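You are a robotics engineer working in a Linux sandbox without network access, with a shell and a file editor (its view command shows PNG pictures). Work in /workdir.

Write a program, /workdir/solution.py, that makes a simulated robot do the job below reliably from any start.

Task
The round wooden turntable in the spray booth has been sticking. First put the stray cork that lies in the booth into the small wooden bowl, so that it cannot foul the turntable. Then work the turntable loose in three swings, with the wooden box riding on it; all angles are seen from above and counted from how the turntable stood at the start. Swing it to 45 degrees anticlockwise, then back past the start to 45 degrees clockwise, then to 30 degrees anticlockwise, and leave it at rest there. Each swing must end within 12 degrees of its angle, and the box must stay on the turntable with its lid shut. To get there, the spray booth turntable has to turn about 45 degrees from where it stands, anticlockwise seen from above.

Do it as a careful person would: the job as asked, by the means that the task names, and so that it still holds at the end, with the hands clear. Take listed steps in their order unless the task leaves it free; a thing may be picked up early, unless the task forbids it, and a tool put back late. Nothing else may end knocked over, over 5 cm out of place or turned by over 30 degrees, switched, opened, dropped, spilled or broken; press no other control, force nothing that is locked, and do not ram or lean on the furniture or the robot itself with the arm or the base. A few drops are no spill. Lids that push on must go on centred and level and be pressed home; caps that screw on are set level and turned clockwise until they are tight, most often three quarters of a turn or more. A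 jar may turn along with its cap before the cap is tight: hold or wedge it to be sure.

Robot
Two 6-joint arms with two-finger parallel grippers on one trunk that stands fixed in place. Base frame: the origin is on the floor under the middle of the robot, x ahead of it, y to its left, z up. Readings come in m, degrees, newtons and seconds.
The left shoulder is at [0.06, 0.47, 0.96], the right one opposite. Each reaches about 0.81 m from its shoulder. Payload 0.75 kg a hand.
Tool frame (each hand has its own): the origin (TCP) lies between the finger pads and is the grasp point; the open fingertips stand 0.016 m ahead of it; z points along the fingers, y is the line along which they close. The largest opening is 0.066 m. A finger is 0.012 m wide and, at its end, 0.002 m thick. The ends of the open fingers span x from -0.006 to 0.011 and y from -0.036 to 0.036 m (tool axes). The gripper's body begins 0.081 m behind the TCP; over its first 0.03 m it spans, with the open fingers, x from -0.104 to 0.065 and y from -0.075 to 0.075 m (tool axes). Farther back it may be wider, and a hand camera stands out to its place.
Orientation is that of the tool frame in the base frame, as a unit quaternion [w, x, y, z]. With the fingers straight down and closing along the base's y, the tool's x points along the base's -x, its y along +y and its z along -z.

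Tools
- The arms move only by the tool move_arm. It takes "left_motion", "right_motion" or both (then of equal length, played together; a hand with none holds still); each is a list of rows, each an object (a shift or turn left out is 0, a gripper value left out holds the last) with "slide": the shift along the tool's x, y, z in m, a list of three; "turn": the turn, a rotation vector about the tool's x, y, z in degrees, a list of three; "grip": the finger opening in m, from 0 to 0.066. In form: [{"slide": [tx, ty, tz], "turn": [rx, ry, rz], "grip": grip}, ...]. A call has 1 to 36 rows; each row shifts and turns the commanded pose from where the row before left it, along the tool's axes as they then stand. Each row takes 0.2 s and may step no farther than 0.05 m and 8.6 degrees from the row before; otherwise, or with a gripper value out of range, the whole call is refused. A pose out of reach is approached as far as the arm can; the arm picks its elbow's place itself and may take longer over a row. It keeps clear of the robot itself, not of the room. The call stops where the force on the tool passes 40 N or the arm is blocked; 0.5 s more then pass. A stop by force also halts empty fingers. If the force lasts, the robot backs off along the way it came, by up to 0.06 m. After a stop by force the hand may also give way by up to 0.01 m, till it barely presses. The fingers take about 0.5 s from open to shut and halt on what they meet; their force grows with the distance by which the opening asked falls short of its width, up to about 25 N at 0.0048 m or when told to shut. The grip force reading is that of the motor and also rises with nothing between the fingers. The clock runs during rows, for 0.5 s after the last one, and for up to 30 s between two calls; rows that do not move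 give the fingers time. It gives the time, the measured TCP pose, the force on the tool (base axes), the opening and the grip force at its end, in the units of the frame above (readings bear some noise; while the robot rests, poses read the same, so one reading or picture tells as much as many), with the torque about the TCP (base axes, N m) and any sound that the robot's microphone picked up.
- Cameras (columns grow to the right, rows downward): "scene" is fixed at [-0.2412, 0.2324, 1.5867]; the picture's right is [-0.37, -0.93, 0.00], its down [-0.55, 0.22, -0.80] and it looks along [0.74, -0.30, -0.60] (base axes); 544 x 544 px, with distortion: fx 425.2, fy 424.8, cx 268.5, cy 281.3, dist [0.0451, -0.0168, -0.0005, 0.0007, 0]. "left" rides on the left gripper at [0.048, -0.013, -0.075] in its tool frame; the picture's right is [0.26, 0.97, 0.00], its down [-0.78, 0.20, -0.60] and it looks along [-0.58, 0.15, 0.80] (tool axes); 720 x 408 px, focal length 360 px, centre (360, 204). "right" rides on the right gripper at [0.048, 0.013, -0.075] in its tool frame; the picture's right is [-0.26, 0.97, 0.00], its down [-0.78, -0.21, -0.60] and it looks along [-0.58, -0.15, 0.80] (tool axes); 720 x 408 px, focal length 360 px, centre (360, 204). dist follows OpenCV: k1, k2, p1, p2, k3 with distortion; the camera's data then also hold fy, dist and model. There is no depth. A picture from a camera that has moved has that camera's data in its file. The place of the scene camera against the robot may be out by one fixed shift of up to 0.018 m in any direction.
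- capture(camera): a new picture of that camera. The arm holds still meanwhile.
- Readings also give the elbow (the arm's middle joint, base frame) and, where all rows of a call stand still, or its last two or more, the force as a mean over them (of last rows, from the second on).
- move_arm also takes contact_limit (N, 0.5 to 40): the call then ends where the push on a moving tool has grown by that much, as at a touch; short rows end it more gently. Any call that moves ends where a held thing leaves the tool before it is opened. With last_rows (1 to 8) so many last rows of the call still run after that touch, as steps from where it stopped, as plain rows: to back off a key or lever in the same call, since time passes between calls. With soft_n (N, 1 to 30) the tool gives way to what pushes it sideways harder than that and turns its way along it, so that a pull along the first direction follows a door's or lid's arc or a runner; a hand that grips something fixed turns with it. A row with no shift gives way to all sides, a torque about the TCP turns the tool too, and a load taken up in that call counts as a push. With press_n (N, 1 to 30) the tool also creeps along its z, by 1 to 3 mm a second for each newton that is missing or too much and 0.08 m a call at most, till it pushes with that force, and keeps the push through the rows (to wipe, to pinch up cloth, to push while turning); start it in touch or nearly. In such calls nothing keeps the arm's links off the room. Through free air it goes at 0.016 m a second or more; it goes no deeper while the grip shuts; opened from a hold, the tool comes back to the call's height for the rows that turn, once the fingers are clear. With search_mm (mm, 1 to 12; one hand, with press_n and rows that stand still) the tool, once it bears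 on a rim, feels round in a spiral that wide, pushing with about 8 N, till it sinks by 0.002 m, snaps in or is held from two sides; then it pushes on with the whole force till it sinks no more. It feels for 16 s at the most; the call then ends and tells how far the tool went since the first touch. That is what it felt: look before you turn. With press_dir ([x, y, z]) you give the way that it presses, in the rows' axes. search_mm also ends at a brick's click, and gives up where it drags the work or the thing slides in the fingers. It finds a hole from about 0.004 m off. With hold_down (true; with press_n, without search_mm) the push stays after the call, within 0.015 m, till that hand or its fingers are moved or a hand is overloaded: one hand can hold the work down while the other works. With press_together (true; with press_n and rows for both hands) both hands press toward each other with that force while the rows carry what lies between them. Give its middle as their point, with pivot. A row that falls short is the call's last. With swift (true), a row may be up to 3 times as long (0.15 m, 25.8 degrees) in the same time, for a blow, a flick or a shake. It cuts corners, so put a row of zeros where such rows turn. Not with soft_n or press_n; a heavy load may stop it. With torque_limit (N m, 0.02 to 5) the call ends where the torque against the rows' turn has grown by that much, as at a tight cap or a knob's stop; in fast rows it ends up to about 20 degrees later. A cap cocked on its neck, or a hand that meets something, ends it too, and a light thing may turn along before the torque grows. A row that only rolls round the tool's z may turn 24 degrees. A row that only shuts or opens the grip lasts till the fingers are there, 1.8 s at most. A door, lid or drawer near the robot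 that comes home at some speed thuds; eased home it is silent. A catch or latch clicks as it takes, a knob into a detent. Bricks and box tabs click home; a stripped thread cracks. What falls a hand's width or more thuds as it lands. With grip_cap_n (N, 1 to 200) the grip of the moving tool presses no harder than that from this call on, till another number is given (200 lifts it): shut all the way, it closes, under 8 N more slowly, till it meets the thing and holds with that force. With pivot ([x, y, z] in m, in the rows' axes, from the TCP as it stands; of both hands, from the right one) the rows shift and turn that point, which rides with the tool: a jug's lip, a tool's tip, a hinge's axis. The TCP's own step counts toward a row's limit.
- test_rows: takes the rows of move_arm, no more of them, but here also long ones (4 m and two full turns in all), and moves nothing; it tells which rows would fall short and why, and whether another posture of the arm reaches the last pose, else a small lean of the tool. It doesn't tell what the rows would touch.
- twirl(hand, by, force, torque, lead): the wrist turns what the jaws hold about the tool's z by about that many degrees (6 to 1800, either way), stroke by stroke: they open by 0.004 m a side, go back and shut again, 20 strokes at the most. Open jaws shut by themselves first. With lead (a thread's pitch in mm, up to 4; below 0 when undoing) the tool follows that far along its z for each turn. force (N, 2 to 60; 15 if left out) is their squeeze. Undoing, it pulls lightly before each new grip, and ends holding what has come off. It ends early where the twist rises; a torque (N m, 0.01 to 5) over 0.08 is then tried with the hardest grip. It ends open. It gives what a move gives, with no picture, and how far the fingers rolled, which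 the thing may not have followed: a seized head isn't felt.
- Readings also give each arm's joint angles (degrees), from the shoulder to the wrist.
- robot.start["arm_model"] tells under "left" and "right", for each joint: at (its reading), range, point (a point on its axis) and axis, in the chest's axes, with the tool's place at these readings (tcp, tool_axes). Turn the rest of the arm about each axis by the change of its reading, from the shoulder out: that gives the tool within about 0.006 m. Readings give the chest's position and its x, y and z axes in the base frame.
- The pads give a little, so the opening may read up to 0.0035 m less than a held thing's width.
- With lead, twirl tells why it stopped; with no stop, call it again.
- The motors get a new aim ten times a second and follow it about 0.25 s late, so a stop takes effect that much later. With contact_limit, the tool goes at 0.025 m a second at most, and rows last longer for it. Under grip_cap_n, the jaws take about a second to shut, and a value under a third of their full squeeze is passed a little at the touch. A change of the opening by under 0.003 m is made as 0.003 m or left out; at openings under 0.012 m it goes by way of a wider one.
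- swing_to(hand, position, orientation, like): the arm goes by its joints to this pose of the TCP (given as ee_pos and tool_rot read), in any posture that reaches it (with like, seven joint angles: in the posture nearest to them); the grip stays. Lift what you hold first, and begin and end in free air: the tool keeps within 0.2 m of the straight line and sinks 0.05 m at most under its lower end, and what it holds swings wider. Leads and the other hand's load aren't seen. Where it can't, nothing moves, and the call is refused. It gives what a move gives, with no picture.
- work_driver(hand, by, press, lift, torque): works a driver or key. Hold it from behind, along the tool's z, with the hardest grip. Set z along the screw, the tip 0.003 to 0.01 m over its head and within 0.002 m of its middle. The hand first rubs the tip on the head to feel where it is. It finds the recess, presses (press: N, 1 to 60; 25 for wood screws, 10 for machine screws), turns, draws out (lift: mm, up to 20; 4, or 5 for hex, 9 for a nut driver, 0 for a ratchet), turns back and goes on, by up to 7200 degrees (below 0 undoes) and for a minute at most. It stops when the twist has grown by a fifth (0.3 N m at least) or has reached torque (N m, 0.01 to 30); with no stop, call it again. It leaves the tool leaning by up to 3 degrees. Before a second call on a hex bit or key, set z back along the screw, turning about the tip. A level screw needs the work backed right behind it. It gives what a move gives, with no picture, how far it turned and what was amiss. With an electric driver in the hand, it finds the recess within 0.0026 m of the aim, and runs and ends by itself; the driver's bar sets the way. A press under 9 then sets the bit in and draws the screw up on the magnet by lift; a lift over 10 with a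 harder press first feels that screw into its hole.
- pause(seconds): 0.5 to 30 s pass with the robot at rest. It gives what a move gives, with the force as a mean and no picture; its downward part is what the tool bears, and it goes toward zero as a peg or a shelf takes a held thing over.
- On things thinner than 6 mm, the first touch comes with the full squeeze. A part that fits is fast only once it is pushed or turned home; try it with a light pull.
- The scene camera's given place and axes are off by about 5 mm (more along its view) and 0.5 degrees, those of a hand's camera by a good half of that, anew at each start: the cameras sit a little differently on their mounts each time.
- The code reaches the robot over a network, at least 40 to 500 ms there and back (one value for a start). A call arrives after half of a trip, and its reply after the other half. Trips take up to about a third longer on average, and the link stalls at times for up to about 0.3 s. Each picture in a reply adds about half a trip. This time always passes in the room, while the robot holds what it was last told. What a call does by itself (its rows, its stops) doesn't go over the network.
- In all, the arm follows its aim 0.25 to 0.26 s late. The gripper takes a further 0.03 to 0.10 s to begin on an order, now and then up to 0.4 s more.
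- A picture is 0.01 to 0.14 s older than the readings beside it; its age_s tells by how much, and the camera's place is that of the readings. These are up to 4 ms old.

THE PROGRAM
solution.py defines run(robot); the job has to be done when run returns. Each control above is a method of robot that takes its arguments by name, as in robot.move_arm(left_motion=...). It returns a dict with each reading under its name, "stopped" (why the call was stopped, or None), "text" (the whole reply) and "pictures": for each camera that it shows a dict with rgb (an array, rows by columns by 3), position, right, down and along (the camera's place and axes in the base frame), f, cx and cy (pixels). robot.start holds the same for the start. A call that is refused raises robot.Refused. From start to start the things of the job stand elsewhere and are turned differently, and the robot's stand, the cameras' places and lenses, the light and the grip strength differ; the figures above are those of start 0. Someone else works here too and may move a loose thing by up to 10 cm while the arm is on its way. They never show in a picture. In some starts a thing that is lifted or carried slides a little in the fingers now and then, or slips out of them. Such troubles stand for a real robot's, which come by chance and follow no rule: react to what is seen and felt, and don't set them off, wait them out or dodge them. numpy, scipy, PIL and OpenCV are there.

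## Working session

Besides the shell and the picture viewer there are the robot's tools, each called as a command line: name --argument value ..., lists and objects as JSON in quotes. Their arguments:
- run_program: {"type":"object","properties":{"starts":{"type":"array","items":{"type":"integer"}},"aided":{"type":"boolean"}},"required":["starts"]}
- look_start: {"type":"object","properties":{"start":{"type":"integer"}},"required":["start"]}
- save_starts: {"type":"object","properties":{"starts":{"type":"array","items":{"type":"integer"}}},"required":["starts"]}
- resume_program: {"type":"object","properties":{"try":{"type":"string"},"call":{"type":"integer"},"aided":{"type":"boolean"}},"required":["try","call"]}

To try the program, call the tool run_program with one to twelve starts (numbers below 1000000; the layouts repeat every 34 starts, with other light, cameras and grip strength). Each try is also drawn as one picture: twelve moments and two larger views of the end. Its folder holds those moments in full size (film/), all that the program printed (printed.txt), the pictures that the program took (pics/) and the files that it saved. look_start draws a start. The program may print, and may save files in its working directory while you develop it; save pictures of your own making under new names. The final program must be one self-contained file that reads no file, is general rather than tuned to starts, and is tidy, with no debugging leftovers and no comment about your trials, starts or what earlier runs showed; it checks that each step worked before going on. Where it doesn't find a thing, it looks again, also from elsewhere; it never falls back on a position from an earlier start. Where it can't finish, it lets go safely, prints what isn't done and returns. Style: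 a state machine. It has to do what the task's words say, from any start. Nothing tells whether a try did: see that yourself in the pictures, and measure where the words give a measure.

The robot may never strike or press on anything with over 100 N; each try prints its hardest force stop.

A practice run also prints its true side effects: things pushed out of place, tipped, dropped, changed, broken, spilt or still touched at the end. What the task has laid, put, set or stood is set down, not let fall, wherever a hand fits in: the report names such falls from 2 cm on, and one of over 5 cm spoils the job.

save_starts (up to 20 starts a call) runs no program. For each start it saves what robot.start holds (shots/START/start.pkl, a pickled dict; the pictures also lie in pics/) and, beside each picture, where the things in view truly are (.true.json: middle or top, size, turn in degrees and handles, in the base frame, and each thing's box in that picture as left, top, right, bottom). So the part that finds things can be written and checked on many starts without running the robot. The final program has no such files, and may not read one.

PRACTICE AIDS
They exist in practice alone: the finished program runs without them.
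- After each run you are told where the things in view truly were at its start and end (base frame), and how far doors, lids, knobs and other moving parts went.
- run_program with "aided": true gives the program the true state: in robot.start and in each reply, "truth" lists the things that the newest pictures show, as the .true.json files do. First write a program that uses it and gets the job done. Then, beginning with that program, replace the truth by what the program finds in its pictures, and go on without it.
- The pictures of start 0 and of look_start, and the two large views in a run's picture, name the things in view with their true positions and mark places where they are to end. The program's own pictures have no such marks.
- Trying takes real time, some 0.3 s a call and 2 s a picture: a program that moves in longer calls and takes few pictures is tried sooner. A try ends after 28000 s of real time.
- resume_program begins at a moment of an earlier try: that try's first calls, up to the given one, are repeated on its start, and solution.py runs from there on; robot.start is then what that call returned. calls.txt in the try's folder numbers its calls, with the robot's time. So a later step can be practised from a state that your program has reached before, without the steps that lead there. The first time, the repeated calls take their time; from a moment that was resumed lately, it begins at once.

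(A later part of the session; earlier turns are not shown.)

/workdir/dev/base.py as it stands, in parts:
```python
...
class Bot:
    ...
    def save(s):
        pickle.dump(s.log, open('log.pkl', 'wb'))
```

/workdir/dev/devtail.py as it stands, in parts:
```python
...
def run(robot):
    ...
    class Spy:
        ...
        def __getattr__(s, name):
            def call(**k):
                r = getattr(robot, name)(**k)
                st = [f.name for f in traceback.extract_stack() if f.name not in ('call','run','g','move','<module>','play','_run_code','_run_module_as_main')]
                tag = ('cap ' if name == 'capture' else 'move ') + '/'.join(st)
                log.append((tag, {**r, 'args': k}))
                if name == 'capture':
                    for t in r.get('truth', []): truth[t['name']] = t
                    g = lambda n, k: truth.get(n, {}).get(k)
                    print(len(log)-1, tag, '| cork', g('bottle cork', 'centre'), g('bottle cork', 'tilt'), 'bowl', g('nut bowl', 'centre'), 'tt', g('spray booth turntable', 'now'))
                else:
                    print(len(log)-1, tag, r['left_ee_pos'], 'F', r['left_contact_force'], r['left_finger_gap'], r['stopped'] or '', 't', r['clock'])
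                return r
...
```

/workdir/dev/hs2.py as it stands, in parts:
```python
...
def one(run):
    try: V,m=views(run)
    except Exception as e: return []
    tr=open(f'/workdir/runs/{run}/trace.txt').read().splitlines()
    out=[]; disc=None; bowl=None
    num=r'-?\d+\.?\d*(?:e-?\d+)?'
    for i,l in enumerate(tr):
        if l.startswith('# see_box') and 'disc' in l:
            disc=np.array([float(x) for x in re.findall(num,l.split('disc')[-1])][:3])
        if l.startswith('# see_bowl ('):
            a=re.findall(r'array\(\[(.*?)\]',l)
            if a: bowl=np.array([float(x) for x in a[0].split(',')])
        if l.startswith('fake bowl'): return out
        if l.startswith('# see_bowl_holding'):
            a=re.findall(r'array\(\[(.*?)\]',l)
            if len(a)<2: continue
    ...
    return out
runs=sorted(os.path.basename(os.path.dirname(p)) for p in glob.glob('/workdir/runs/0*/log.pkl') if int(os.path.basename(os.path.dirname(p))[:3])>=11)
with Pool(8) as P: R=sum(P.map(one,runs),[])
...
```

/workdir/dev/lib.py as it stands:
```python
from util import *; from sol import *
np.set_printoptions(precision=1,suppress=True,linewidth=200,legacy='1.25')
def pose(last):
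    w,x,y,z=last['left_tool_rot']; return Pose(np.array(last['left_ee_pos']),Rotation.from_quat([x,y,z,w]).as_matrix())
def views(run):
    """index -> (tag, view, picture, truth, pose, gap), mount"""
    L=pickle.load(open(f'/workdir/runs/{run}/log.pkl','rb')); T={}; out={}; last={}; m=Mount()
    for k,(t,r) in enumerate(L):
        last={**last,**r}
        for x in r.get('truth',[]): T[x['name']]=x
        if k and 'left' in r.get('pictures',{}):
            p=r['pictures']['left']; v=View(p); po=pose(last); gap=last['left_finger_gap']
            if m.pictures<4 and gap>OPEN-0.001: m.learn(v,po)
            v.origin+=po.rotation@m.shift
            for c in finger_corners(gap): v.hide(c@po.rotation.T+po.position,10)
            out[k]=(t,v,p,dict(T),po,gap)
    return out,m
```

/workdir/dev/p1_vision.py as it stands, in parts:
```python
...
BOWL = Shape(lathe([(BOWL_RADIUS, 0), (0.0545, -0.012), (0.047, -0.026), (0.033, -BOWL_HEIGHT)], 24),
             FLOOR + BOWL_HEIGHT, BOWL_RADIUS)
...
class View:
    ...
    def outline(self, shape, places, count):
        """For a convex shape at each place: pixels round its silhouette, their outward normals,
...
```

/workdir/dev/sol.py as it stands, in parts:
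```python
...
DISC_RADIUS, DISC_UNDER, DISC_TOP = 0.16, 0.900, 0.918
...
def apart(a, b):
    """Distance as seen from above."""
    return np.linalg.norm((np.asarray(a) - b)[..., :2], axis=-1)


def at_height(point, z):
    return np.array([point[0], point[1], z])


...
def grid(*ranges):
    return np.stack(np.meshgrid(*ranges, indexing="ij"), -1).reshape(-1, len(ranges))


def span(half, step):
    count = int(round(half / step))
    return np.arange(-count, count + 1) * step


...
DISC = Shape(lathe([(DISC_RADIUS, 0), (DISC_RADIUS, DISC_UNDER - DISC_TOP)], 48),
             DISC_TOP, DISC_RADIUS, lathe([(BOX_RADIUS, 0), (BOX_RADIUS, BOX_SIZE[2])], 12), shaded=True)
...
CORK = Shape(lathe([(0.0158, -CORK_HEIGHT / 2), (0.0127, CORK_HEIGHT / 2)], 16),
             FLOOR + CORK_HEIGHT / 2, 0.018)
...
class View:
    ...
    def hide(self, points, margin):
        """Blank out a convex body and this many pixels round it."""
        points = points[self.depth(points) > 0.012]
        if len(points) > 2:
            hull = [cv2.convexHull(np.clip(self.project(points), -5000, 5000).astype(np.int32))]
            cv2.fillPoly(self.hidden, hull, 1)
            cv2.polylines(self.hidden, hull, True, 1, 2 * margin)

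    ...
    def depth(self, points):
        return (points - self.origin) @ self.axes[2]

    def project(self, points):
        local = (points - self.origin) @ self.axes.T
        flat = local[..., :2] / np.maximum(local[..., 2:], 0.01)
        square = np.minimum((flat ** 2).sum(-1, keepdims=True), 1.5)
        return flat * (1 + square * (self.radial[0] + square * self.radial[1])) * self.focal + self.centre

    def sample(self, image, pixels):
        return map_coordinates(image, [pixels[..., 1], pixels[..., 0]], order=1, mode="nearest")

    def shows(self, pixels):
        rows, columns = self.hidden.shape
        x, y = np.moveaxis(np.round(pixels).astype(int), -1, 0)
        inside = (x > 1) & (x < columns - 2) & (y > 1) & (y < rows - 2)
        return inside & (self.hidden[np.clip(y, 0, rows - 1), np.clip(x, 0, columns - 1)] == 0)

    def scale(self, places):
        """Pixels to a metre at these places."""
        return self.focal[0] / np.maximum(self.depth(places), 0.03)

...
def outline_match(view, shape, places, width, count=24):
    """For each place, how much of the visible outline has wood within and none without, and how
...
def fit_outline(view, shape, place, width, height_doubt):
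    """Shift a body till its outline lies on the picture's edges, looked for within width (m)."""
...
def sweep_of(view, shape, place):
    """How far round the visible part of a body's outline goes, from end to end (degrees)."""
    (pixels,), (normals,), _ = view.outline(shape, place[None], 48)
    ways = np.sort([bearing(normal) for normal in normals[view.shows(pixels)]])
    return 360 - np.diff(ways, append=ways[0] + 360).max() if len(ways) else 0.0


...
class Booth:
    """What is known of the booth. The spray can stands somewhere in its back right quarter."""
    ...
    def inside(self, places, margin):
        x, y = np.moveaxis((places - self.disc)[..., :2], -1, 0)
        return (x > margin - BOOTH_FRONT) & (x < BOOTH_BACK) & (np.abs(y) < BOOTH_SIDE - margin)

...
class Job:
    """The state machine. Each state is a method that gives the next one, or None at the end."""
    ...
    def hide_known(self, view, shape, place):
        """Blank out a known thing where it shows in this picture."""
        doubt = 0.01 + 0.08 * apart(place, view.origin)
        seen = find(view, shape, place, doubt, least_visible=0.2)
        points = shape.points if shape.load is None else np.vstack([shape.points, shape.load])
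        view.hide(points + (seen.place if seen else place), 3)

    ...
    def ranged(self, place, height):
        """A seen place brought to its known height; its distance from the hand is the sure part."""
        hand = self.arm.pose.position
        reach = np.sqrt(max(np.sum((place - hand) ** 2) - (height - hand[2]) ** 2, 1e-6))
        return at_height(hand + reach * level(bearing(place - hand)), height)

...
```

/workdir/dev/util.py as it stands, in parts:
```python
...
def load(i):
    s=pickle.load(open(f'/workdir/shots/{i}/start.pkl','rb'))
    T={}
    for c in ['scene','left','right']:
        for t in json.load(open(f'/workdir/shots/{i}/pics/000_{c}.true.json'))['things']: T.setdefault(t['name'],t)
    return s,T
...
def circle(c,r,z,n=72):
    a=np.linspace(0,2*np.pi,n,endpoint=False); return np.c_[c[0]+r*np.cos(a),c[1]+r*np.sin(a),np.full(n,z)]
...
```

```bash
cd /workdir/runs; for r in 020_start24 020_start92 020_start58; do echo == $r; grep -n -E "see_bowl|plan_release|carry_cork|set_down|note_cork" $r/trace.txt | grep -v "err" | cut -c1-200 | sed -e 's/array//g'; done; for r in 020_start65 020_start70 020_start69 020_start63 020_start84; do echo == $r; grep -E "^# (see_bowl|plan_release)" $r/trace.txt | sed -e 's/array//g'| cut -c1-160; done
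```

```text
== 020_start24
20:13 move find_bowl/see_bowl/look_at/travel [0.5188, 0.043, 1.0026] F [-18.4, 17.2, -5.1] 0.066  t 28.3
22:14 cap find_bowl/see_bowl/look_at/look/picture | cork [0.479, 0.049, 0.887] 0 bowl [0.633, -0.012, 0.891] tt 0.0
23:# see_bowl (False, ([ 0.6294, -0.0219,  0.909 ]))
30:# note_cork (True, ([0.483 , 0.0388, 0.8862]), None, 'tool', ([-0.0632,  0.0299,  0.1182]))
36:# note_cork (True, ([0.484 , 0.0407, 0.8838]), None, 'tool', ([-0.0159,  0.0035,  0.0874]))
41:# note_cork (True, ([0.4821, 0.0434, 0.8829]), 140, 'tool', ([ 0.0021, -0.0013,  0.0504]))
45:# note_cork (True, ([0.4791, 0.0428, 0.8844]), 140, 'tool', ([ 0.002 , -0.0018,  0.0094]))
48:29 move carry_cork/carry_to/carry_to/settle [0.4784, 0.044, 0.9407] F [-0.8, 0.1, -8.6] 0.03  t 50.3
50:30 move carry_cork/carry_to/carry_to [0.5855, 0.0208, 0.9505] F [-21.5, 18.0, -3.1] 0.03  t 52.4
52:31 cap carry_cork/see_bowl_holding/picture | cork [0.587, 0.027, 0.946] 16 bowl [0.633, -0.012, 0.891] tt 0.0
53:# see_bowl_holding (None, ([ 0.6294, -0.0219,  0.909 ]), ([ 0.003 , -0.001 ,  0.0064]))
54:32 move carry_cork/carry_to/carry_to [0.5615, 0.0331, 0.9427] F [18.2, -15.2, -2.6] 0.03  t 54.0
56:33 cap carry_cork/see_bowl_holding/picture | cork [0.566, 0.042, 0.937] 23 bowl [0.633, -0.012, 0.891] tt 0.0
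57:# see_bowl_holding (None, ([ 0.6294, -0.0219,  0.909 ]), ([ 0.0048, -0.0015,  0.0045]))
58:34 move carry_cork/carry_to/carry_to [0.6158, -0.0075, 0.9543] F [-22.5, 17.9, -1.6] 0.03  t 56.1
60:35 cap carry_cork/see_bowl_holding/picture | cork [0.621, 0.0, 0.949] 26 bowl [0.633, -0.012, 0.891] tt 0.0
61:# see_bowl_holding ((202, 0.35, 0.77, 0.033), ([ 0.6619, -0.0162,  0.9068]), ([ 0.0032, -0.0011,  0.0052]))
62:36 move carry_cork/carry_to/carry_to [0.6161, 0.0197, 0.938] F [26.5, -21.2, -0.7] 0.03  t 57.8
64:37 cap carry_cork/see_bowl_holding/picture | cork [0.62, 0.028, 0.933] 23 bowl [0.633, -0.012, 0.891] tt 0.0
65:# see_bowl_holding ((180, 0.27, 0.92, 0.022), ([ 0.6418, -0.0248,  0.8979]), ([ 0.0038, -0.0009,  0.005 ]))
66:38 move carry_cork/carry_to/carry_to/settle [0.6155, 0.0207, 0.948] F [24.6, -21.0, -0.8] 0.03  t 59.2
68:39 move carry_cork/carry_to/carry_to [0.5744, 0.0322, 0.9484] F [20.5, -15.8, -1.4] 0.03  t 60.9
70:40 cap carry_cork/see_bowl_holding/picture | cork [0.579, 0.041, 0.943] 24 bowl [0.633, -0.012, 0.891] tt 0.0
71:# see_bowl_holding ((251, 0.33, 0.76, 0.012), ([ 0.6304, -0.0286,  0.8982]), ([ 0.0042, -0.001 ,  0.0049]))
72:# plan_release (([ 0.6291, -0.0261,  0.9175]), 65, 'drop', 0.018)
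73:41 move set_down_cork/settle [0.6279, -0.0266, 0.957] F [-20.3, 18.4, 1.0] 0.03  t 62.9
75:42 move set_down_cork/settle [0.6287, -0.0274, 0.9503] F [4.0, -5.0, 4.8] 0.03  t 63.9
77:43 cap set_down_cork/see_bowl_holding/picture | cork [0.637, -0.017, 0.944] 39 bowl [0.633, -0.012, 0.891] tt 0.0
78:# see_bowl_holding ((94, 0.33, 0.92, 0.049), ([ 0.6729, -0.0035,  0.9101]), ([ 0.0051, -0.0012,  0.0054]))
79:44 move carry_cork/carry_to/carry_to [0.5874, 0.0103, 0.9379] F [22.5, -19.9, -2.7] 0.03  t 66.1
81:45 move carry_cork/carry_to/carry_to/settle [0.586, 0.0099, 0.9468] F [16.3, -15.6, -2.9] 0.03  t 67.1
83:46 cap carry_cork/see_bowl_holding/picture | cork [0.588, 0.017, 0.942] 18 bowl [0.633, -0.012, 0.891] tt 0.0
84:# see_bowl_holding ((248, 0.33, 0.73, 0.005), ([ 0.635 , -0.026 ,  0.8991]), ([ 0.0033, -0.0008,  0.0052]))
85:# plan_release (([ 0.6333, -0.0236,  0.9148]), 60, 'drop', 0.016)
86:47 move set_down_cork/settle [0.636, -0.0232, 0.9586] F [-22.6, 18.4, 1.3] 0.03  t 69.0
88:48 move set_down_cork/settle [0.6339, -0.0239, 0.9512] F [4.3, -2.0, 4.9] 0.03  t 70.0
90:49 cap set_down_cork/see_bowl_holding/picture | cork [0.641, -0.014, 0.946] 36 bowl [0.633, -0.012, 0.891] tt 0.0
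91:# see_bowl_holding ((112, 0.33, 0.94, 0.049), ([ 0.6833, -0.0167,  0.9056]), ([ 0.0046, -0.0011,  0.0051]))
92:# plan_release (([ 0.631 , -0.0212,  0.9158]), 60, 'drop', 0.016)
93:50 move set_down_cork/settle [0.6289, -0.0197, 0.9234] F [3.9, -2.5, 3.6] 0.03  t 71.7
95:51 move set_down_cork/settle [0.6306, -0.0218, 0.93] F [-24.6, 20.4, 0.0] 0.03  t 72.7
97:52 move set_down_cork/settle [0.6318, -0.0206, 0.9199] F [5.6, -3.8, 4.7] 0.03  t 73.9
99:53 move set_down_cork/let_go/grip [0.6311, -0.02, 0.9163] F [-22.4, 21.3, 0.5] 0.039  t 75.0
100:54 move set_down_cork/let_go [0.6159, -0.0082, 0.9539] F [22.7, -18.7, -3.9] 0.039  t 77.0
102:55 move check_cork/see_bowl/look_at/travel/rise [0.5521, 0.0443, 1.0637] F [16.3, -14.0, 0.7] 0.039  t 79.5
104:56 move check_cork/see_bowl/look_at/travel [0.5459, 0.053, 1.0613] F [-20.7, 15.4, -10.0] 0.039  t 81.1
106:57 move check_cork/see_bowl/look_at/travel [0.5439, 0.0528, 1.0118] F [-15.6, 12.7, -3.4] 0.039  t 82.7
108:58 move check_cork/see_bowl/look_at/open_hand/grip [0.544, 0.0529, 1.0105] F [-15.6, 13.0, -4.8] 0.066  t 83.7
109:59 cap check_cork/see_bowl/look_at/look/picture | cork [0.647, -0.017, 0.894] 0 bowl [0.633, -0.012, 0.891] tt 0.0
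110:# see_bowl (True, ([ 0.6244, -0.0114,  0.909 ]))
== 020_start92
18:12 move find_bowl/see_bowl/look_at/travel [0.5022, 0.0527, 1.0039] F [-18.1, 16.5, -5.1] 0.066  t 22.9
20:13 cap find_bowl/see_bowl/look_at/look/picture | cork [0.479, 0.049, 0.887] 0 bowl [0.633, -0.012, 0.891] tt 0.0
21:# see_bowl (None, None)
25:16 move find_bowl/see_bowl/look_at/travel [0.5075, 0.0401, 1.0038] F [-18.5, 16.2, -6.3] 0.066  t 32.9
27:17 cap find_bowl/see_bowl/look_at/look/picture | cork [0.479, 0.049, 0.887] 0 bowl [0.633, -0.012, 0.891] tt 0.0
28:18 move find_bowl/see_bowl/look_at/travel [0.538, 0.0542, 1.0064] F [18.6, -15.2, 3.9] 0.066  t 34.4
30:19 cap find_bowl/see_bowl/look_at/look/picture | cork [0.479, 0.049, 0.887] 0 bowl [0.633, -0.012, 0.891] tt 0.0
31:# see_bowl (False, ([ 0.6223, -0.0131,  0.909 ]))
38:# note_cork (True, ([0.4806, 0.0392, 0.8884]), None, 'tool', ([-0.0624,  0.0279,  0.1166]))
44:# note_cork (True, ([ 0.4872, -0.0115,  0.8837]), None, 'tool', ([-0.0565, -0.0303,  0.1076]))
48:# note_cork (True, ([ 0.4944, -0.0113,  0.8874]), None, 'tool', ([-0.0619,  0.0225,  0.1232]))
54:# note_cork (True, ([ 0.4952, -0.0105,  0.8861]), None, 'tool', ([-0.0201,  0.0017,  0.0849]))
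59:# note_cork (True, ([ 0.4958, -0.0087,  0.8823]), 140, 'tool', ([-0.0012, -0.0007,  0.0541]))
63:# note_cork (True, ([ 0.4925, -0.0074,  0.8859]), 140, 'tool', ([ 0.0053, -0.0014,  0.0055]))
67:# note_cork (True, ([ 0.4916, -0.0076,  0.8859]), 140, 'tool', ([ 0.0039, -0.0009,  0.0063]))
70:41 move carry_cork/carry_to/carry_to/settle [0.4875, -0.0045, 0.9384] F [19.1, -21.8, 1.2] 0.0292  t 63.7
72:42 move carry_cork/carry_to/carry_to [0.5791, 0.0246, 0.9541] F [-20.5, 18.1, -4.9] 0.0292  t 65.7
74:43 cap carry_cork/see_bowl_holding/picture | cork [0.585, 0.029, 0.948] 16 bowl [0.633, -0.012, 0.891] tt 0.0
75:# see_bowl_holding ((278, 0.54, 0.63, 0.007), ([ 0.6252, -0.02  ,  0.914 ]), ([ 0.0002, -0.0003,  0.0082]))
76:# plan_release (([ 0.6235, -0.018 ,  0.9218]), 55, 'drop', 0.014)
77:44 move set_down_cork/settle [0.6227, -0.0187, 0.9458] F [-22.3, 19.4, -1.0] 0.0292  t 67.7
79:45 cap set_down_cork/see_bowl_holding/picture | cork [0.634, -0.013, 0.941] 33 bowl [0.633, -0.012, 0.891] tt 0.0
80:# see_bowl_holding ((232, 0.4, 0.7, 0.031), ([ 0.6559, -0.0139,  0.9125]), ([ 0.0007, -0.0001,  0.0088]))
81:46 move carry_cork/carry_to/carry_to [0.5812, 0.0178, 0.9379] F [10.6, -8.5, -5.0] 0.0292  t 69.6
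83:47 cap carry_cork/see_bowl_holding/picture | cork [0.587, 0.022, 0.932] 17 bowl [0.633, -0.012, 0.891] tt 0.0
84:# see_bowl_holding ((202, 0.58, 0.63, 0.003), ([ 0.6253, -0.023 ,  0.9125]), ([ 0.0003, -0.0004,  0.0087]))
85:# plan_release (([ 0.6201, -0.0179,  0.9243]), 60, 'drop', 0.018)
86:48 move set_down_cork/settle [0.6199, -0.0169, 0.9559] F [-19.4, 18.5, 0.3] 0.0292  t 71.5
88:49 move set_down_cork/settle [0.6216, -0.0192, 0.9469] F [-19.7, 18.8, 1.6] 0.0292  t 72.5
90:50 cap set_down_cork/see_bowl_holding/picture | cork [0.634, -0.012, 0.942] 36 bowl [0.633, -0.012, 0.891] tt 0.0
91:# see_bowl_holding ((240, 0.46, 0.68, 0.047), ([ 0.6724, -0.0182,  0.9109]), ([ 0.0008, -0.0002,  0.008 ]))
92:# plan_release (([ 0.6178, -0.0163,  0.9226]), 55, 'drop', 0.016)
93:51 move set_down_cork/settle [0.6167, -0.0173, 0.9389] F [-23.4, 20.0, -0.9] 0.0292  t 73.9
95:52 move set_down_cork/settle [0.6181, -0.0163, 0.9224] F [3.8, -4.7, 4.6] 0.0292  t 75.3
97:53 move set_down_cork/let_go/grip [0.6193, -0.0148, 0.9203] F [-3.2, 4.1, 3.3] 0.0381  t 76.6
98:54 move set_down_cork/let_go [0.6028, -0.0021, 0.9555] F [22.0, -19.3, -2.7] 0.0381  t 78.6
100:55 move check_cork/see_bowl/look_at/travel/rise [0.5466, 0.0455, 1.064] F [16.2, -15.5, 1.0] 0.0381  t 81.1
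102:56 move check_cork/see_bowl/look_at/travel [0.5364, 0.0576, 1.0617] F [-21.5, 15.9, -9.3] 0.0381  t 82.6
104:57 move check_cork/see_bowl/look_at/travel [0.5349, 0.0563, 1.0078] F [1.9, 0.4, 4.4] 0.0381  t 84.0
106:58 move check_cork/see_bowl/look_at/open_hand/grip [0.5344, 0.0559, 1.0061] F [-3.7, 3.5, 2.3] 0.066  t 85.1
107:59 cap check_cork/see_bowl/look_at/look/picture | cork [0.64, -0.022, 0.894] 0 bowl [0.633, -0.012, 0.891] tt 0.0
108:# see_bowl (True, ([ 0.6218, -0.0138,  0.909 ]))
== 020_start58
18:12 move find_bowl/see_bowl/look_at/travel [0.5051, 0.0527, 1.004] F [-15.3, 13.8, -4.2] 0.0659  t 22.4
20:13 cap find_bowl/see_bowl/look_at/look/picture | cork [0.479, 0.049, 0.887] 0 bowl [0.633, -0.012, 0.891] tt 0.0
21:14 move find_bowl/see_bowl/look_at/travel [0.5171, 0.0784, 1.0066] F [8.8, -7.4, -4.3] 0.0659  t 23.7
23:15 cap find_bowl/see_bowl/look_at/look/picture | cork [0.479, 0.049, 0.887] 0 bowl [0.633, -0.012, 0.891] tt 0.0
24:# see_bowl (False, ([ 0.622 , -0.0179,  0.909 ]))
31:# note_cork (True, ([0.4827, 0.0379, 0.8882]), None, 'tool', ([-0.0578,  0.0327,  0.1139]))
37:# note_cork (True, ([0.4816, 0.0409, 0.8851]), None, 'tool', ([-0.0189,  0.0005,  0.0872]))
42:# note_cork (True, ([0.4829, 0.0426, 0.8819]), 140, 'tool', ([0.0035, 0.0013, 0.0543]))
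46:# note_cork (True, ([0.48  , 0.0414, 0.8847]), None, 'tool', ([ 0.0007, -0.0034,  0.0096]))
49:30 move carry_cork/carry_to/carry_to/settle [0.482, 0.048, 0.9402] F [-0.1, 0.9, -8.3] 0.0298  t 44.6
51:31 move carry_cork/carry_to/carry_to/settle [0.4825, 0.0464, 0.9481] F [17.5, -17.2, 0.3] 0.0298  t 45.5
53:32 move carry_cork/carry_to/carry_to [0.5756, 0.0198, 0.9517] F [-20.4, 17.7, -3.7] 0.0298  t 47.5
55:33 cap carry_cork/see_bowl_holding/picture | cork [0.576, 0.026, 0.947] 14 bowl [0.633, -0.012, 0.891] tt 0.0
56:# see_bowl_holding ((206, 0.4, 0.78, 0.006), ([ 0.6271, -0.0218,  0.9132]), ([ 0.0027, -0.0001,  0.0046]))
57:# plan_release (([ 0.6253, -0.0201,  0.9229]), 58, 'drop', 0.014)
58:34 move set_down_cork/settle [0.6269, -0.0213, 0.9489] F [-21.4, 19.0, -0.4] 0.0298  t 49.4
60:35 cap set_down_cork/see_bowl_holding/picture | cork [0.632, -0.013, 0.943] 31 bowl [0.633, -0.012, 0.891] tt 0.0
61:# see_bowl_holding ((169, 0.35, 0.86, 0.043), ([ 0.6696, -0.0181,  0.9073]), ([0.0033, 0.0001, 0.0049]))
62:36 move carry_cork/carry_to/carry_to [0.5832, 0.0165, 0.9382] F [23.7, -19.6, -1.5] 0.0298  t 51.3
64:37 cap carry_cork/see_bowl_holding/picture | cork [0.583, 0.024, 0.933] 15 bowl [0.633, -0.012, 0.891] tt 0.0
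65:# see_bowl_holding ((180, 0.48, 0.75, 0.001), ([ 0.6262, -0.0227,  0.9113]), ([0.0035, 0.    , 0.0053]))
66:# plan_release (([ 0.624 , -0.0208,  0.9222]), 60, 'drop', 0.014)
67:38 move set_down_cork/settle [0.6222, -0.0216, 0.9594] F [-21.6, 18.2, 0.1] 0.0298  t 53.0
69:39 move set_down_cork/settle [0.6235, -0.0227, 0.9496] F [-24.4, 19.7, -1.4] 0.0298  t 53.9
71:40 cap set_down_cork/see_bowl_holding/picture | cork [0.63, -0.013, 0.944] 34 bowl [0.633, -0.012, 0.891] tt 0.0
72:# see_bowl_holding ((169, 0.35, 0.88, 0.051), ([ 0.6768, -0.0197,  0.9073]), ([ 0.003 , -0.0006,  0.0059]))
73:# plan_release (([ 0.621 , -0.0174,  0.922 ]), 58, 'drop', 0.014)
74:41 move set_down_cork/settle [0.6235, -0.0158, 0.9365] F [4.1, -3.6, 3.6] 0.0298  t 55.4
76:42 move set_down_cork/settle [0.6214, -0.0165, 0.9218] F [5.1, -3.5, 5.6] 0.0298  t 56.6
78:43 move set_down_cork/let_go/grip [0.62, -0.0174, 0.9194] F [5.1, -5.8, 5.3] 0.0388  t 57.5
79:44 move set_down_cork/let_go [0.6048, -0.0039, 0.9576] F [21.7, -19.7, -2.7] 0.0388  t 59.5
81:45 move check_cork/see_bowl/look_at/travel/rise [0.5477, 0.0453, 1.0635] F [16.3, -14.3, 1.6] 0.0388  t 61.9
83:46 move check_cork/see_bowl/look_at/travel [0.5367, 0.0562, 1.0607] F [-21.2, 16.1, -9.1] 0.0388  t 63.5
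85:47 move check_cork/see_bowl/look_at/travel [0.5329, 0.0569, 1.0087] F [4.6, -2.1, 7.0] 0.0388  t 64.9
87:48 move check_cork/see_bowl/look_at/open_hand/grip [0.5321, 0.0572, 1.0036] F [-17.8, 13.9, -6.4] 0.0657  t 65.8
88:49 cap check_cork/see_bowl/look_at/look/picture | cork [0.635, -0.014, 0.894] 0 bowl [0.633, -0.012, 0.891] tt 0.0
89:# see_bowl (True, ([ 0.6232, -0.0161,  0.909 ]))
== 020_start65
# see_bowl (False, ([ 0.6064, -0.0782,  0.909 ]))
# see_bowl_holding ((232, 0.29, 0.86, 0.004), ([ 0.6041, -0.0749,  0.9066]), ([0.0014, 0.0007, 0.0091]))
# plan_release (([ 0.5927, -0.0645,  0.9214]), 63, 'drop', 0.018)
# see_bowl_holding ((86, 0.25, 0.98, 0.002), ([ 0.602 , -0.075 ,  0.9068]), ([0.0023, 0.0001, 0.0101]))
# plan_release (([ 0.5902, -0.0611,  0.9208]), 60, 'drop', 0.016)
# see_bowl (True, ([ 0.6066, -0.0784,  0.909 ]))
== 020_start70
# see_bowl (False, ([ 0.5749, -0.0797,  0.909 ]))
# see_bowl_holding ((296, 0.4, 0.89, 0.002), ([ 0.5763, -0.0814,  0.9163]), ([ 0.0044, -0.0004,  0.01  ]))
# plan_release (([ 0.5721, -0.0764,  0.9279]), 60, 'drop', 0.012)
# see_bowl_holding ((64, 0.23, 0.88, 0.017), ([ 0.5594, -0.0799,  0.9189]), ([0.0034, 0.0002, 0.0106]))
# plan_release (([ 0.5708, -0.0758,  0.9293]), 63, 'drop', 0.014)
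# see_bowl (True, ([ 0.5737, -0.0795,  0.909 ]))
== 020_start69
# see_bowl (False, ([ 0.5989, -0.0089,  0.909 ]))
# see_bowl_holding ((184, 0.54, 0.86, 0.012), ([ 0.6002, -0.0208,  0.918 ]), ([-0.0036,  0.001 ,  0.01  ]))
# plan_release (([ 0.6009, -0.0228,  0.9237]), 53, 'drop', 0.012)
# see_bowl_holding ((191, 0.31, 0.75, 0.028), ([ 0.6283, -0.0235,  0.9149]), ([-0.0032,  0.0009,  0.0094]))
# plan_release (([ 0.5927, -0.0153,  0.9257]), 50, 'drop', 0.014)
# see_bowl (True, ([ 0.5973, -0.007 ,  0.909 ]))
== 020_start63
# see_bowl (False, ([0.6575, 0.0239, 0.909 ]))
# see_bowl_holding ((262, 0.4, 0.85, 0.003), ([0.6565, 0.0271, 0.9138]), ([ 0.0052, -0.0004,  0.008 ]))
# plan_release (([0.6507, 0.032 , 0.9229]), 55, 'drop', 0.012)
# see_bowl_holding ((128, 0.31, 1.0, 0.009), ([0.6653, 0.0299, 0.91  ]), ([0.0047, 0.0001, 0.0085]))
# plan_release (([0.653 , 0.0296, 0.9227]), 55, 'drop', 0.012)
# see_bowl (True, ([0.6583, 0.0254, 0.909 ]))
== 020_start84
# see_bowl (False, ([0.581 , 0.0218, 0.909 ]))
# see_bowl_holding ((172, 0.4, 0.93, 0.009), ([0.5792, 0.0126, 0.9164]), ([ 0.0035, -0.0006,  0.0086]))
# plan_release (([0.5804, 0.0124, 0.9155]), 40, 'drop', 0.002)
# see_bowl_holding ((154, 0.29, 0.9, 0.017), ([0.596 , 0.0172, 0.9121]), ([0.0035, 0.0001, 0.0089]))
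# plan_release (([0.5798, 0.012 , 0.9158]), 40, 'drop', 0.002)
# see_bowl (True, ([0.5819, 0.0221, 0.909 ]))
```

```bash
cd /workdir/dev; cat > hv.py <<'EOF'
import sys,re
from lib import *
from PIL import Image, ImageDraw
items=[a.split(':') for a in sys.argv[1:]]
W,H=540,306
im=Image.new('RGB',(W*3,H*len(items)))
cache={}
for row,(run,k) in enumerate(items):
    k=int(k)
    if run not in cache: cache[run]=views(run)[0]
    tag,v,p,T,po,gap=cache[run][k]
    tr=open(f'/workdir/runs/{run}/trace.txt').read().splitlines()
    i=[n for n,l in enumerate(tr) if l.startswith(f'{k} cap')][0]
    a=re.findall(r'array\(\[(.*?)\]',tr[i+1]); est=np.array([float(x) for x in a[0].split(',')]) if a else None
    rgb=(255*(v.rgb/255)**0.7).astype(np.uint8).copy()
    wood=cv2.cvtColor(np.clip(v.wood/0.25*255,0,255).astype(np.uint8),cv2.COLOR_GRAY2RGB)
    g=np.linalg.norm([np.hypot(dx,dy) for dx,dy in v.colour_slopes],axis=0); g=cv2.cvtColor((255*np.tanh(g/0.08)).astype(np.uint8),cv2.COLOR_GRAY2RGB)
    if est is not None:
        for q in v.outline(BOWL,est[None],48)[0][0]:
            for a_ in (rgb,wood): cv2.circle(a_,tuple(np.clip(q,-999,9999).astype(int).tolist()),2,(255,0,0),-1)
    for c,a_ in enumerate((rgb,wood,g)):
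        t=Image.fromarray(a_).resize((W,H)); ImageDraw.Draw(t).text((4,H-14),f'{run} {k}',fill=(255,255,0)); im.paste(t,(c*W,row*H))
im.save('/workdir/pics/a.png')
EOF
python3 hv.py 020_start24:31 020_start24:33 020_start24:35 020_start92:45 020_start92:13
```

```text
(no output)
```

View /workdir/pics/a.png

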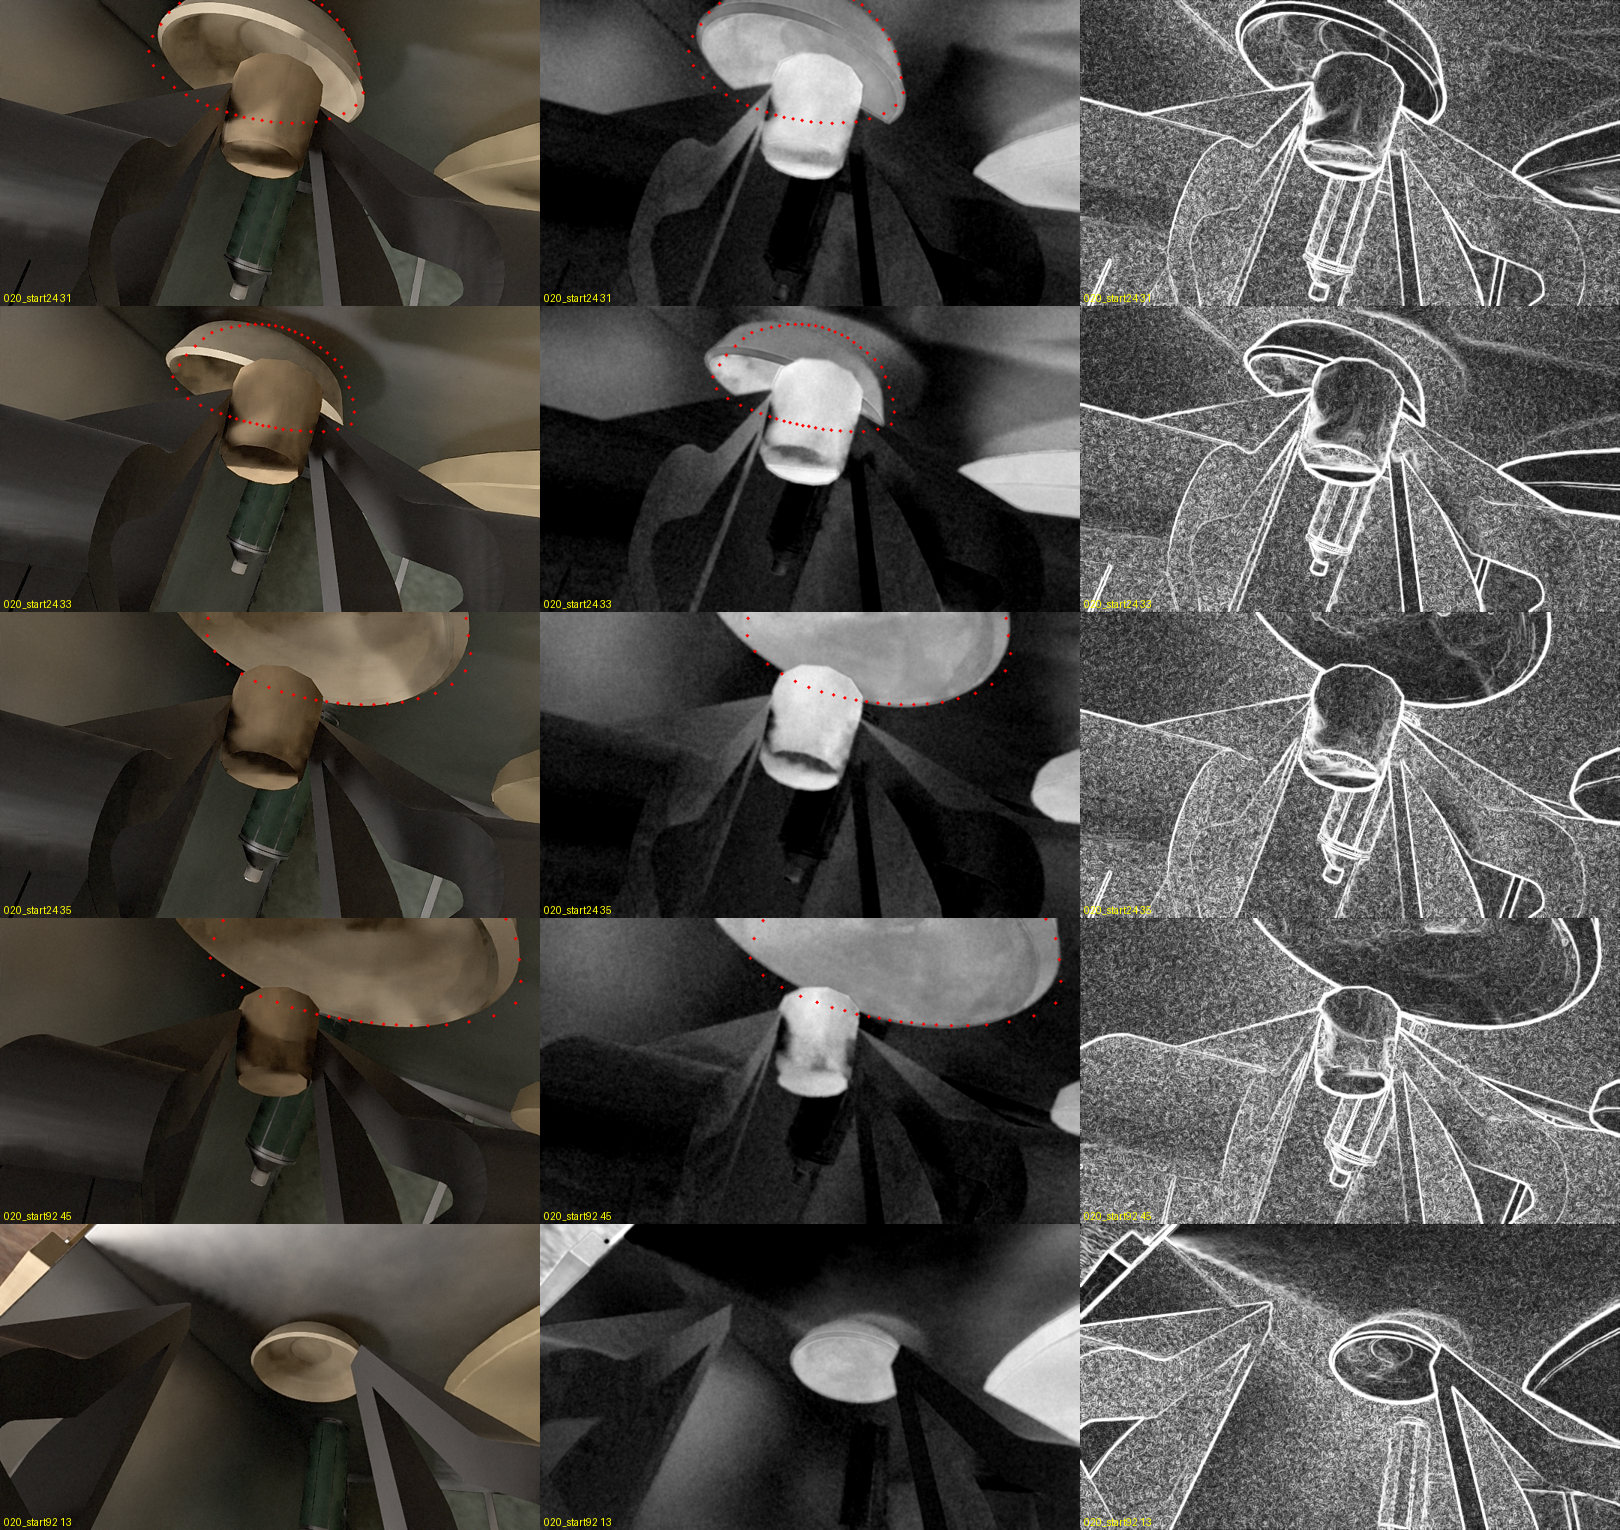

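```bash
cd /workdir/dev; cat > hs4.py <<'EOF'
"""All candidates for the bowl in near views, with measures of fit and their error."""
import sys,glob,os,re
from lib import *
import sol
from multiprocessing import Pool
def support(v,place,tol,level_):
    (px,),(nm,),_=v.outline(BOWL,place[None],48)
    half=max(tol*v.scale(place),2.0)
    lines=px[:,None]+span(half,1.0)[:,None]*nm[:,None]
    r=np.linalg.norm([v.sample(dx,lines)*nm[:,None,0]+v.sample(dy,lines)*nm[:,None,1] for dx,dy in v.colour_slopes],axis=0).max(1)
    ok=v.shows(px)
    return (r[ok]>level_).mean() if ok.any() else 0
def cands(view,near,within,allowed,least_visible,floor=0.02):
    shape=BOWL; step=np.clip(shape.radius / 9, 0.004, 0.012); doubt = 0.004 + 0.06 * apart(near, view.origin)
    places = grid(span(within, step), span(within, step), span(doubt, 0.012)) + at_height(near, shape.height)
    keep = (apart(places, near) <= within) & (view.depth(places) > 0.05) & allowed(places); places=places[keep]
    rough = view.project(places[:, None] + 0.6 * shape.points[::7])
    wooden = (view.sample(view.wood, rough) > 0.07) & view.shows(rough)
    places = places[wooden.mean(1) > least_visible / 2]
    if not len(places): return []
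    match, visible = np.concatenate([outline_match(view, shape, part, step) for part in np.array_split(places, len(places) // 2000 + 1)], axis=1)
    merit = (match - 0.4) * visible * (visible > 0.8 * least_visible); out=[]
    for _ in range(4):
        if merit.max()<floor: break
        m=merit.max(); seed = places[merit.argmax()]; merit[apart(places, seed) < 0.5 * shape.radius] = 0
        place = fit_outline(view, shape, seed, 1.5 * step, doubt)
        (fits,), (shown,) = outline_match(view, shape, place[None], 0.5 * step, 48)
        if shown>=least_visible and abs(place[2] - shape.height) < 0.012 + 2 * doubt: out.append((place,m,fits,shown))
    return out
def one(run):
    try: V,m=views(run)
    except Exception as e: return []
    tr=open(f'/workdir/runs/{run}/trace.txt').read().splitlines()
    num=r'-?\d+\.?\d*(?:e-?\d+)?'; out=[]; disc=None
    for i,l in enumerate(tr):
        if l.startswith('# see_box') and 'disc' in l: disc=np.array([float(x) for x in re.findall(num,l.split('disc')[-1])][:3])
        mm=re.match(r'(\d+) cap (\S+)',l)
        if not mm or 'see_bowl' not in mm.group(2) or int(mm.group(1)) not in V: continue
        k=int(mm.group(1)); tag,v,p,T,po,gap=V[k]; holding='holding' in tag
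        tb=np.array(T['nut bowl']['centre']); tc=np.array(T['bottle cork']['centre'])
        if holding:
            a=re.findall(r'array\(\[(.*?)\]',tr[i+1])
            if len(a)<2: continue
            place=po.position+po.rotation@np.array([float(x) for x in a[1].split(',')]); v.hide(CORK.points+place,12); want=place+tb-tc
        else: want=tb
        j=Job.__new__(Job); j.booth=Booth(); j.booth.disc=disc
        class A: pose=po
        j.arm=A
        j.hide_known(v,DISC,disc)
        allowed=lambda P: j.booth.inside(P,0.0275)&(apart(P,disc)>DISC_RADIUS+0.0275)
        C=cands(v,at_height(want,BOWL.height),0.12,allowed,0.2 if holding else 0.35)
        kind='second' if 'set_down' in tag else 'first' if holding else 'open'
        out.append((run,k,kind,[dict(err=apart(q if holding else j.ranged(q,BOWL.height),want),merit=m,fits=f,shown=s,sweep=sweep_of(v,BOWL,q),
              **{f's{int(t*1e4)}_{int(l_*100)}':support(v,q,t,l_) for t in (0.0015,0.003) for l_ in (0.1,0.15,0.2)}) for q,m,f,s in C]))
    return out
runs=sorted(os.path.basename(os.path.dirname(p)) for p in glob.glob('/workdir/runs/0*/log.pkl') if int(os.path.basename(os.path.dirname(p))[:3])>=11)
with Pool(2) as P: R=sum(P.map(one,runs),[])
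pickle.dump(R,open('hs4.pkl','wb'))
EOF
time python3 hs4.py; python3 - <<'EOF'
import pickle,numpy as np
import matplotlib; matplotlib.use('Agg'); import matplotlib.pyplot as plt
R=pickle.load(open('/workdir/dev/hs4.pkl','rb')); print(len(R))
keys=['s15_10','s15_15','s30_10','s30_15','s30_20']
f,ax=plt.subplots(3,5,figsize=(16,10))
for r,kind in enumerate(('open','first','second')):
    C=[c for x in R if x[2]==kind for c in x[3]]
    for i,k in enumerate(keys):
        ax[r,i].scatter([c['fits'] for c in C],[c[k] for c in C],c=['g' if c['err']<0.015 else 'orange' if c['err']<0.025 else 'r' for c in C],s=12); ax[r,i].set_title(kind+' '+k); ax[r,i].grid()
plt.tight_layout(); plt.savefig('/workdir/pics/a.png',dpi=90)
EOF
```

```text
real	0m32.059s
user	0m54.104s
sys	0m4.745s
Traceback (most recent call last):
  File "<stdin>", line 2, in <module>
ModuleNotFoundError: No module named 'matplotlib'
```

```bash
cd /workdir/dev; cat > hp.py <<'EOF'
import pickle,numpy as np,cv2
R=pickle.load(open('/workdir/dev/hs4.pkl','rb')); print(len(R))
keys=['s15_10','s15_15','s30_10','s30_15','s30_20']
S=300; im=np.full((3*S,5*S,3),255,np.uint8)
for r,kind in enumerate(('open','first','second')):
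    C=[c for x in R if x[2]==kind for c in x[3]]
    for i,k in enumerate(keys):
        P=lambda x,y:(int(i*S+20+x*(S-40)),int(r*S+S-20-y*(S-40)))
        for g in np.arange(0,1.01,0.2):
            cv2.line(im,P(g,0),P(g,1),(220,220,220)); cv2.line(im,P(0,g),P(1,g),(220,220,220))
        for c in C: cv2.circle(im,P(c['fits'],c[k]),2,(0,160,0) if c['err']<0.015 else (0,165,255) if c['err']<0.025 else (0,0,255),-1)
        cv2.putText(im,kind+' '+k,(i*S+25,r*S+14),0,0.45,(0,0,0))
cv2.imwrite('/workdir/pics/a.png',im)
EOF
python3 hp.py
```

```text
296
```

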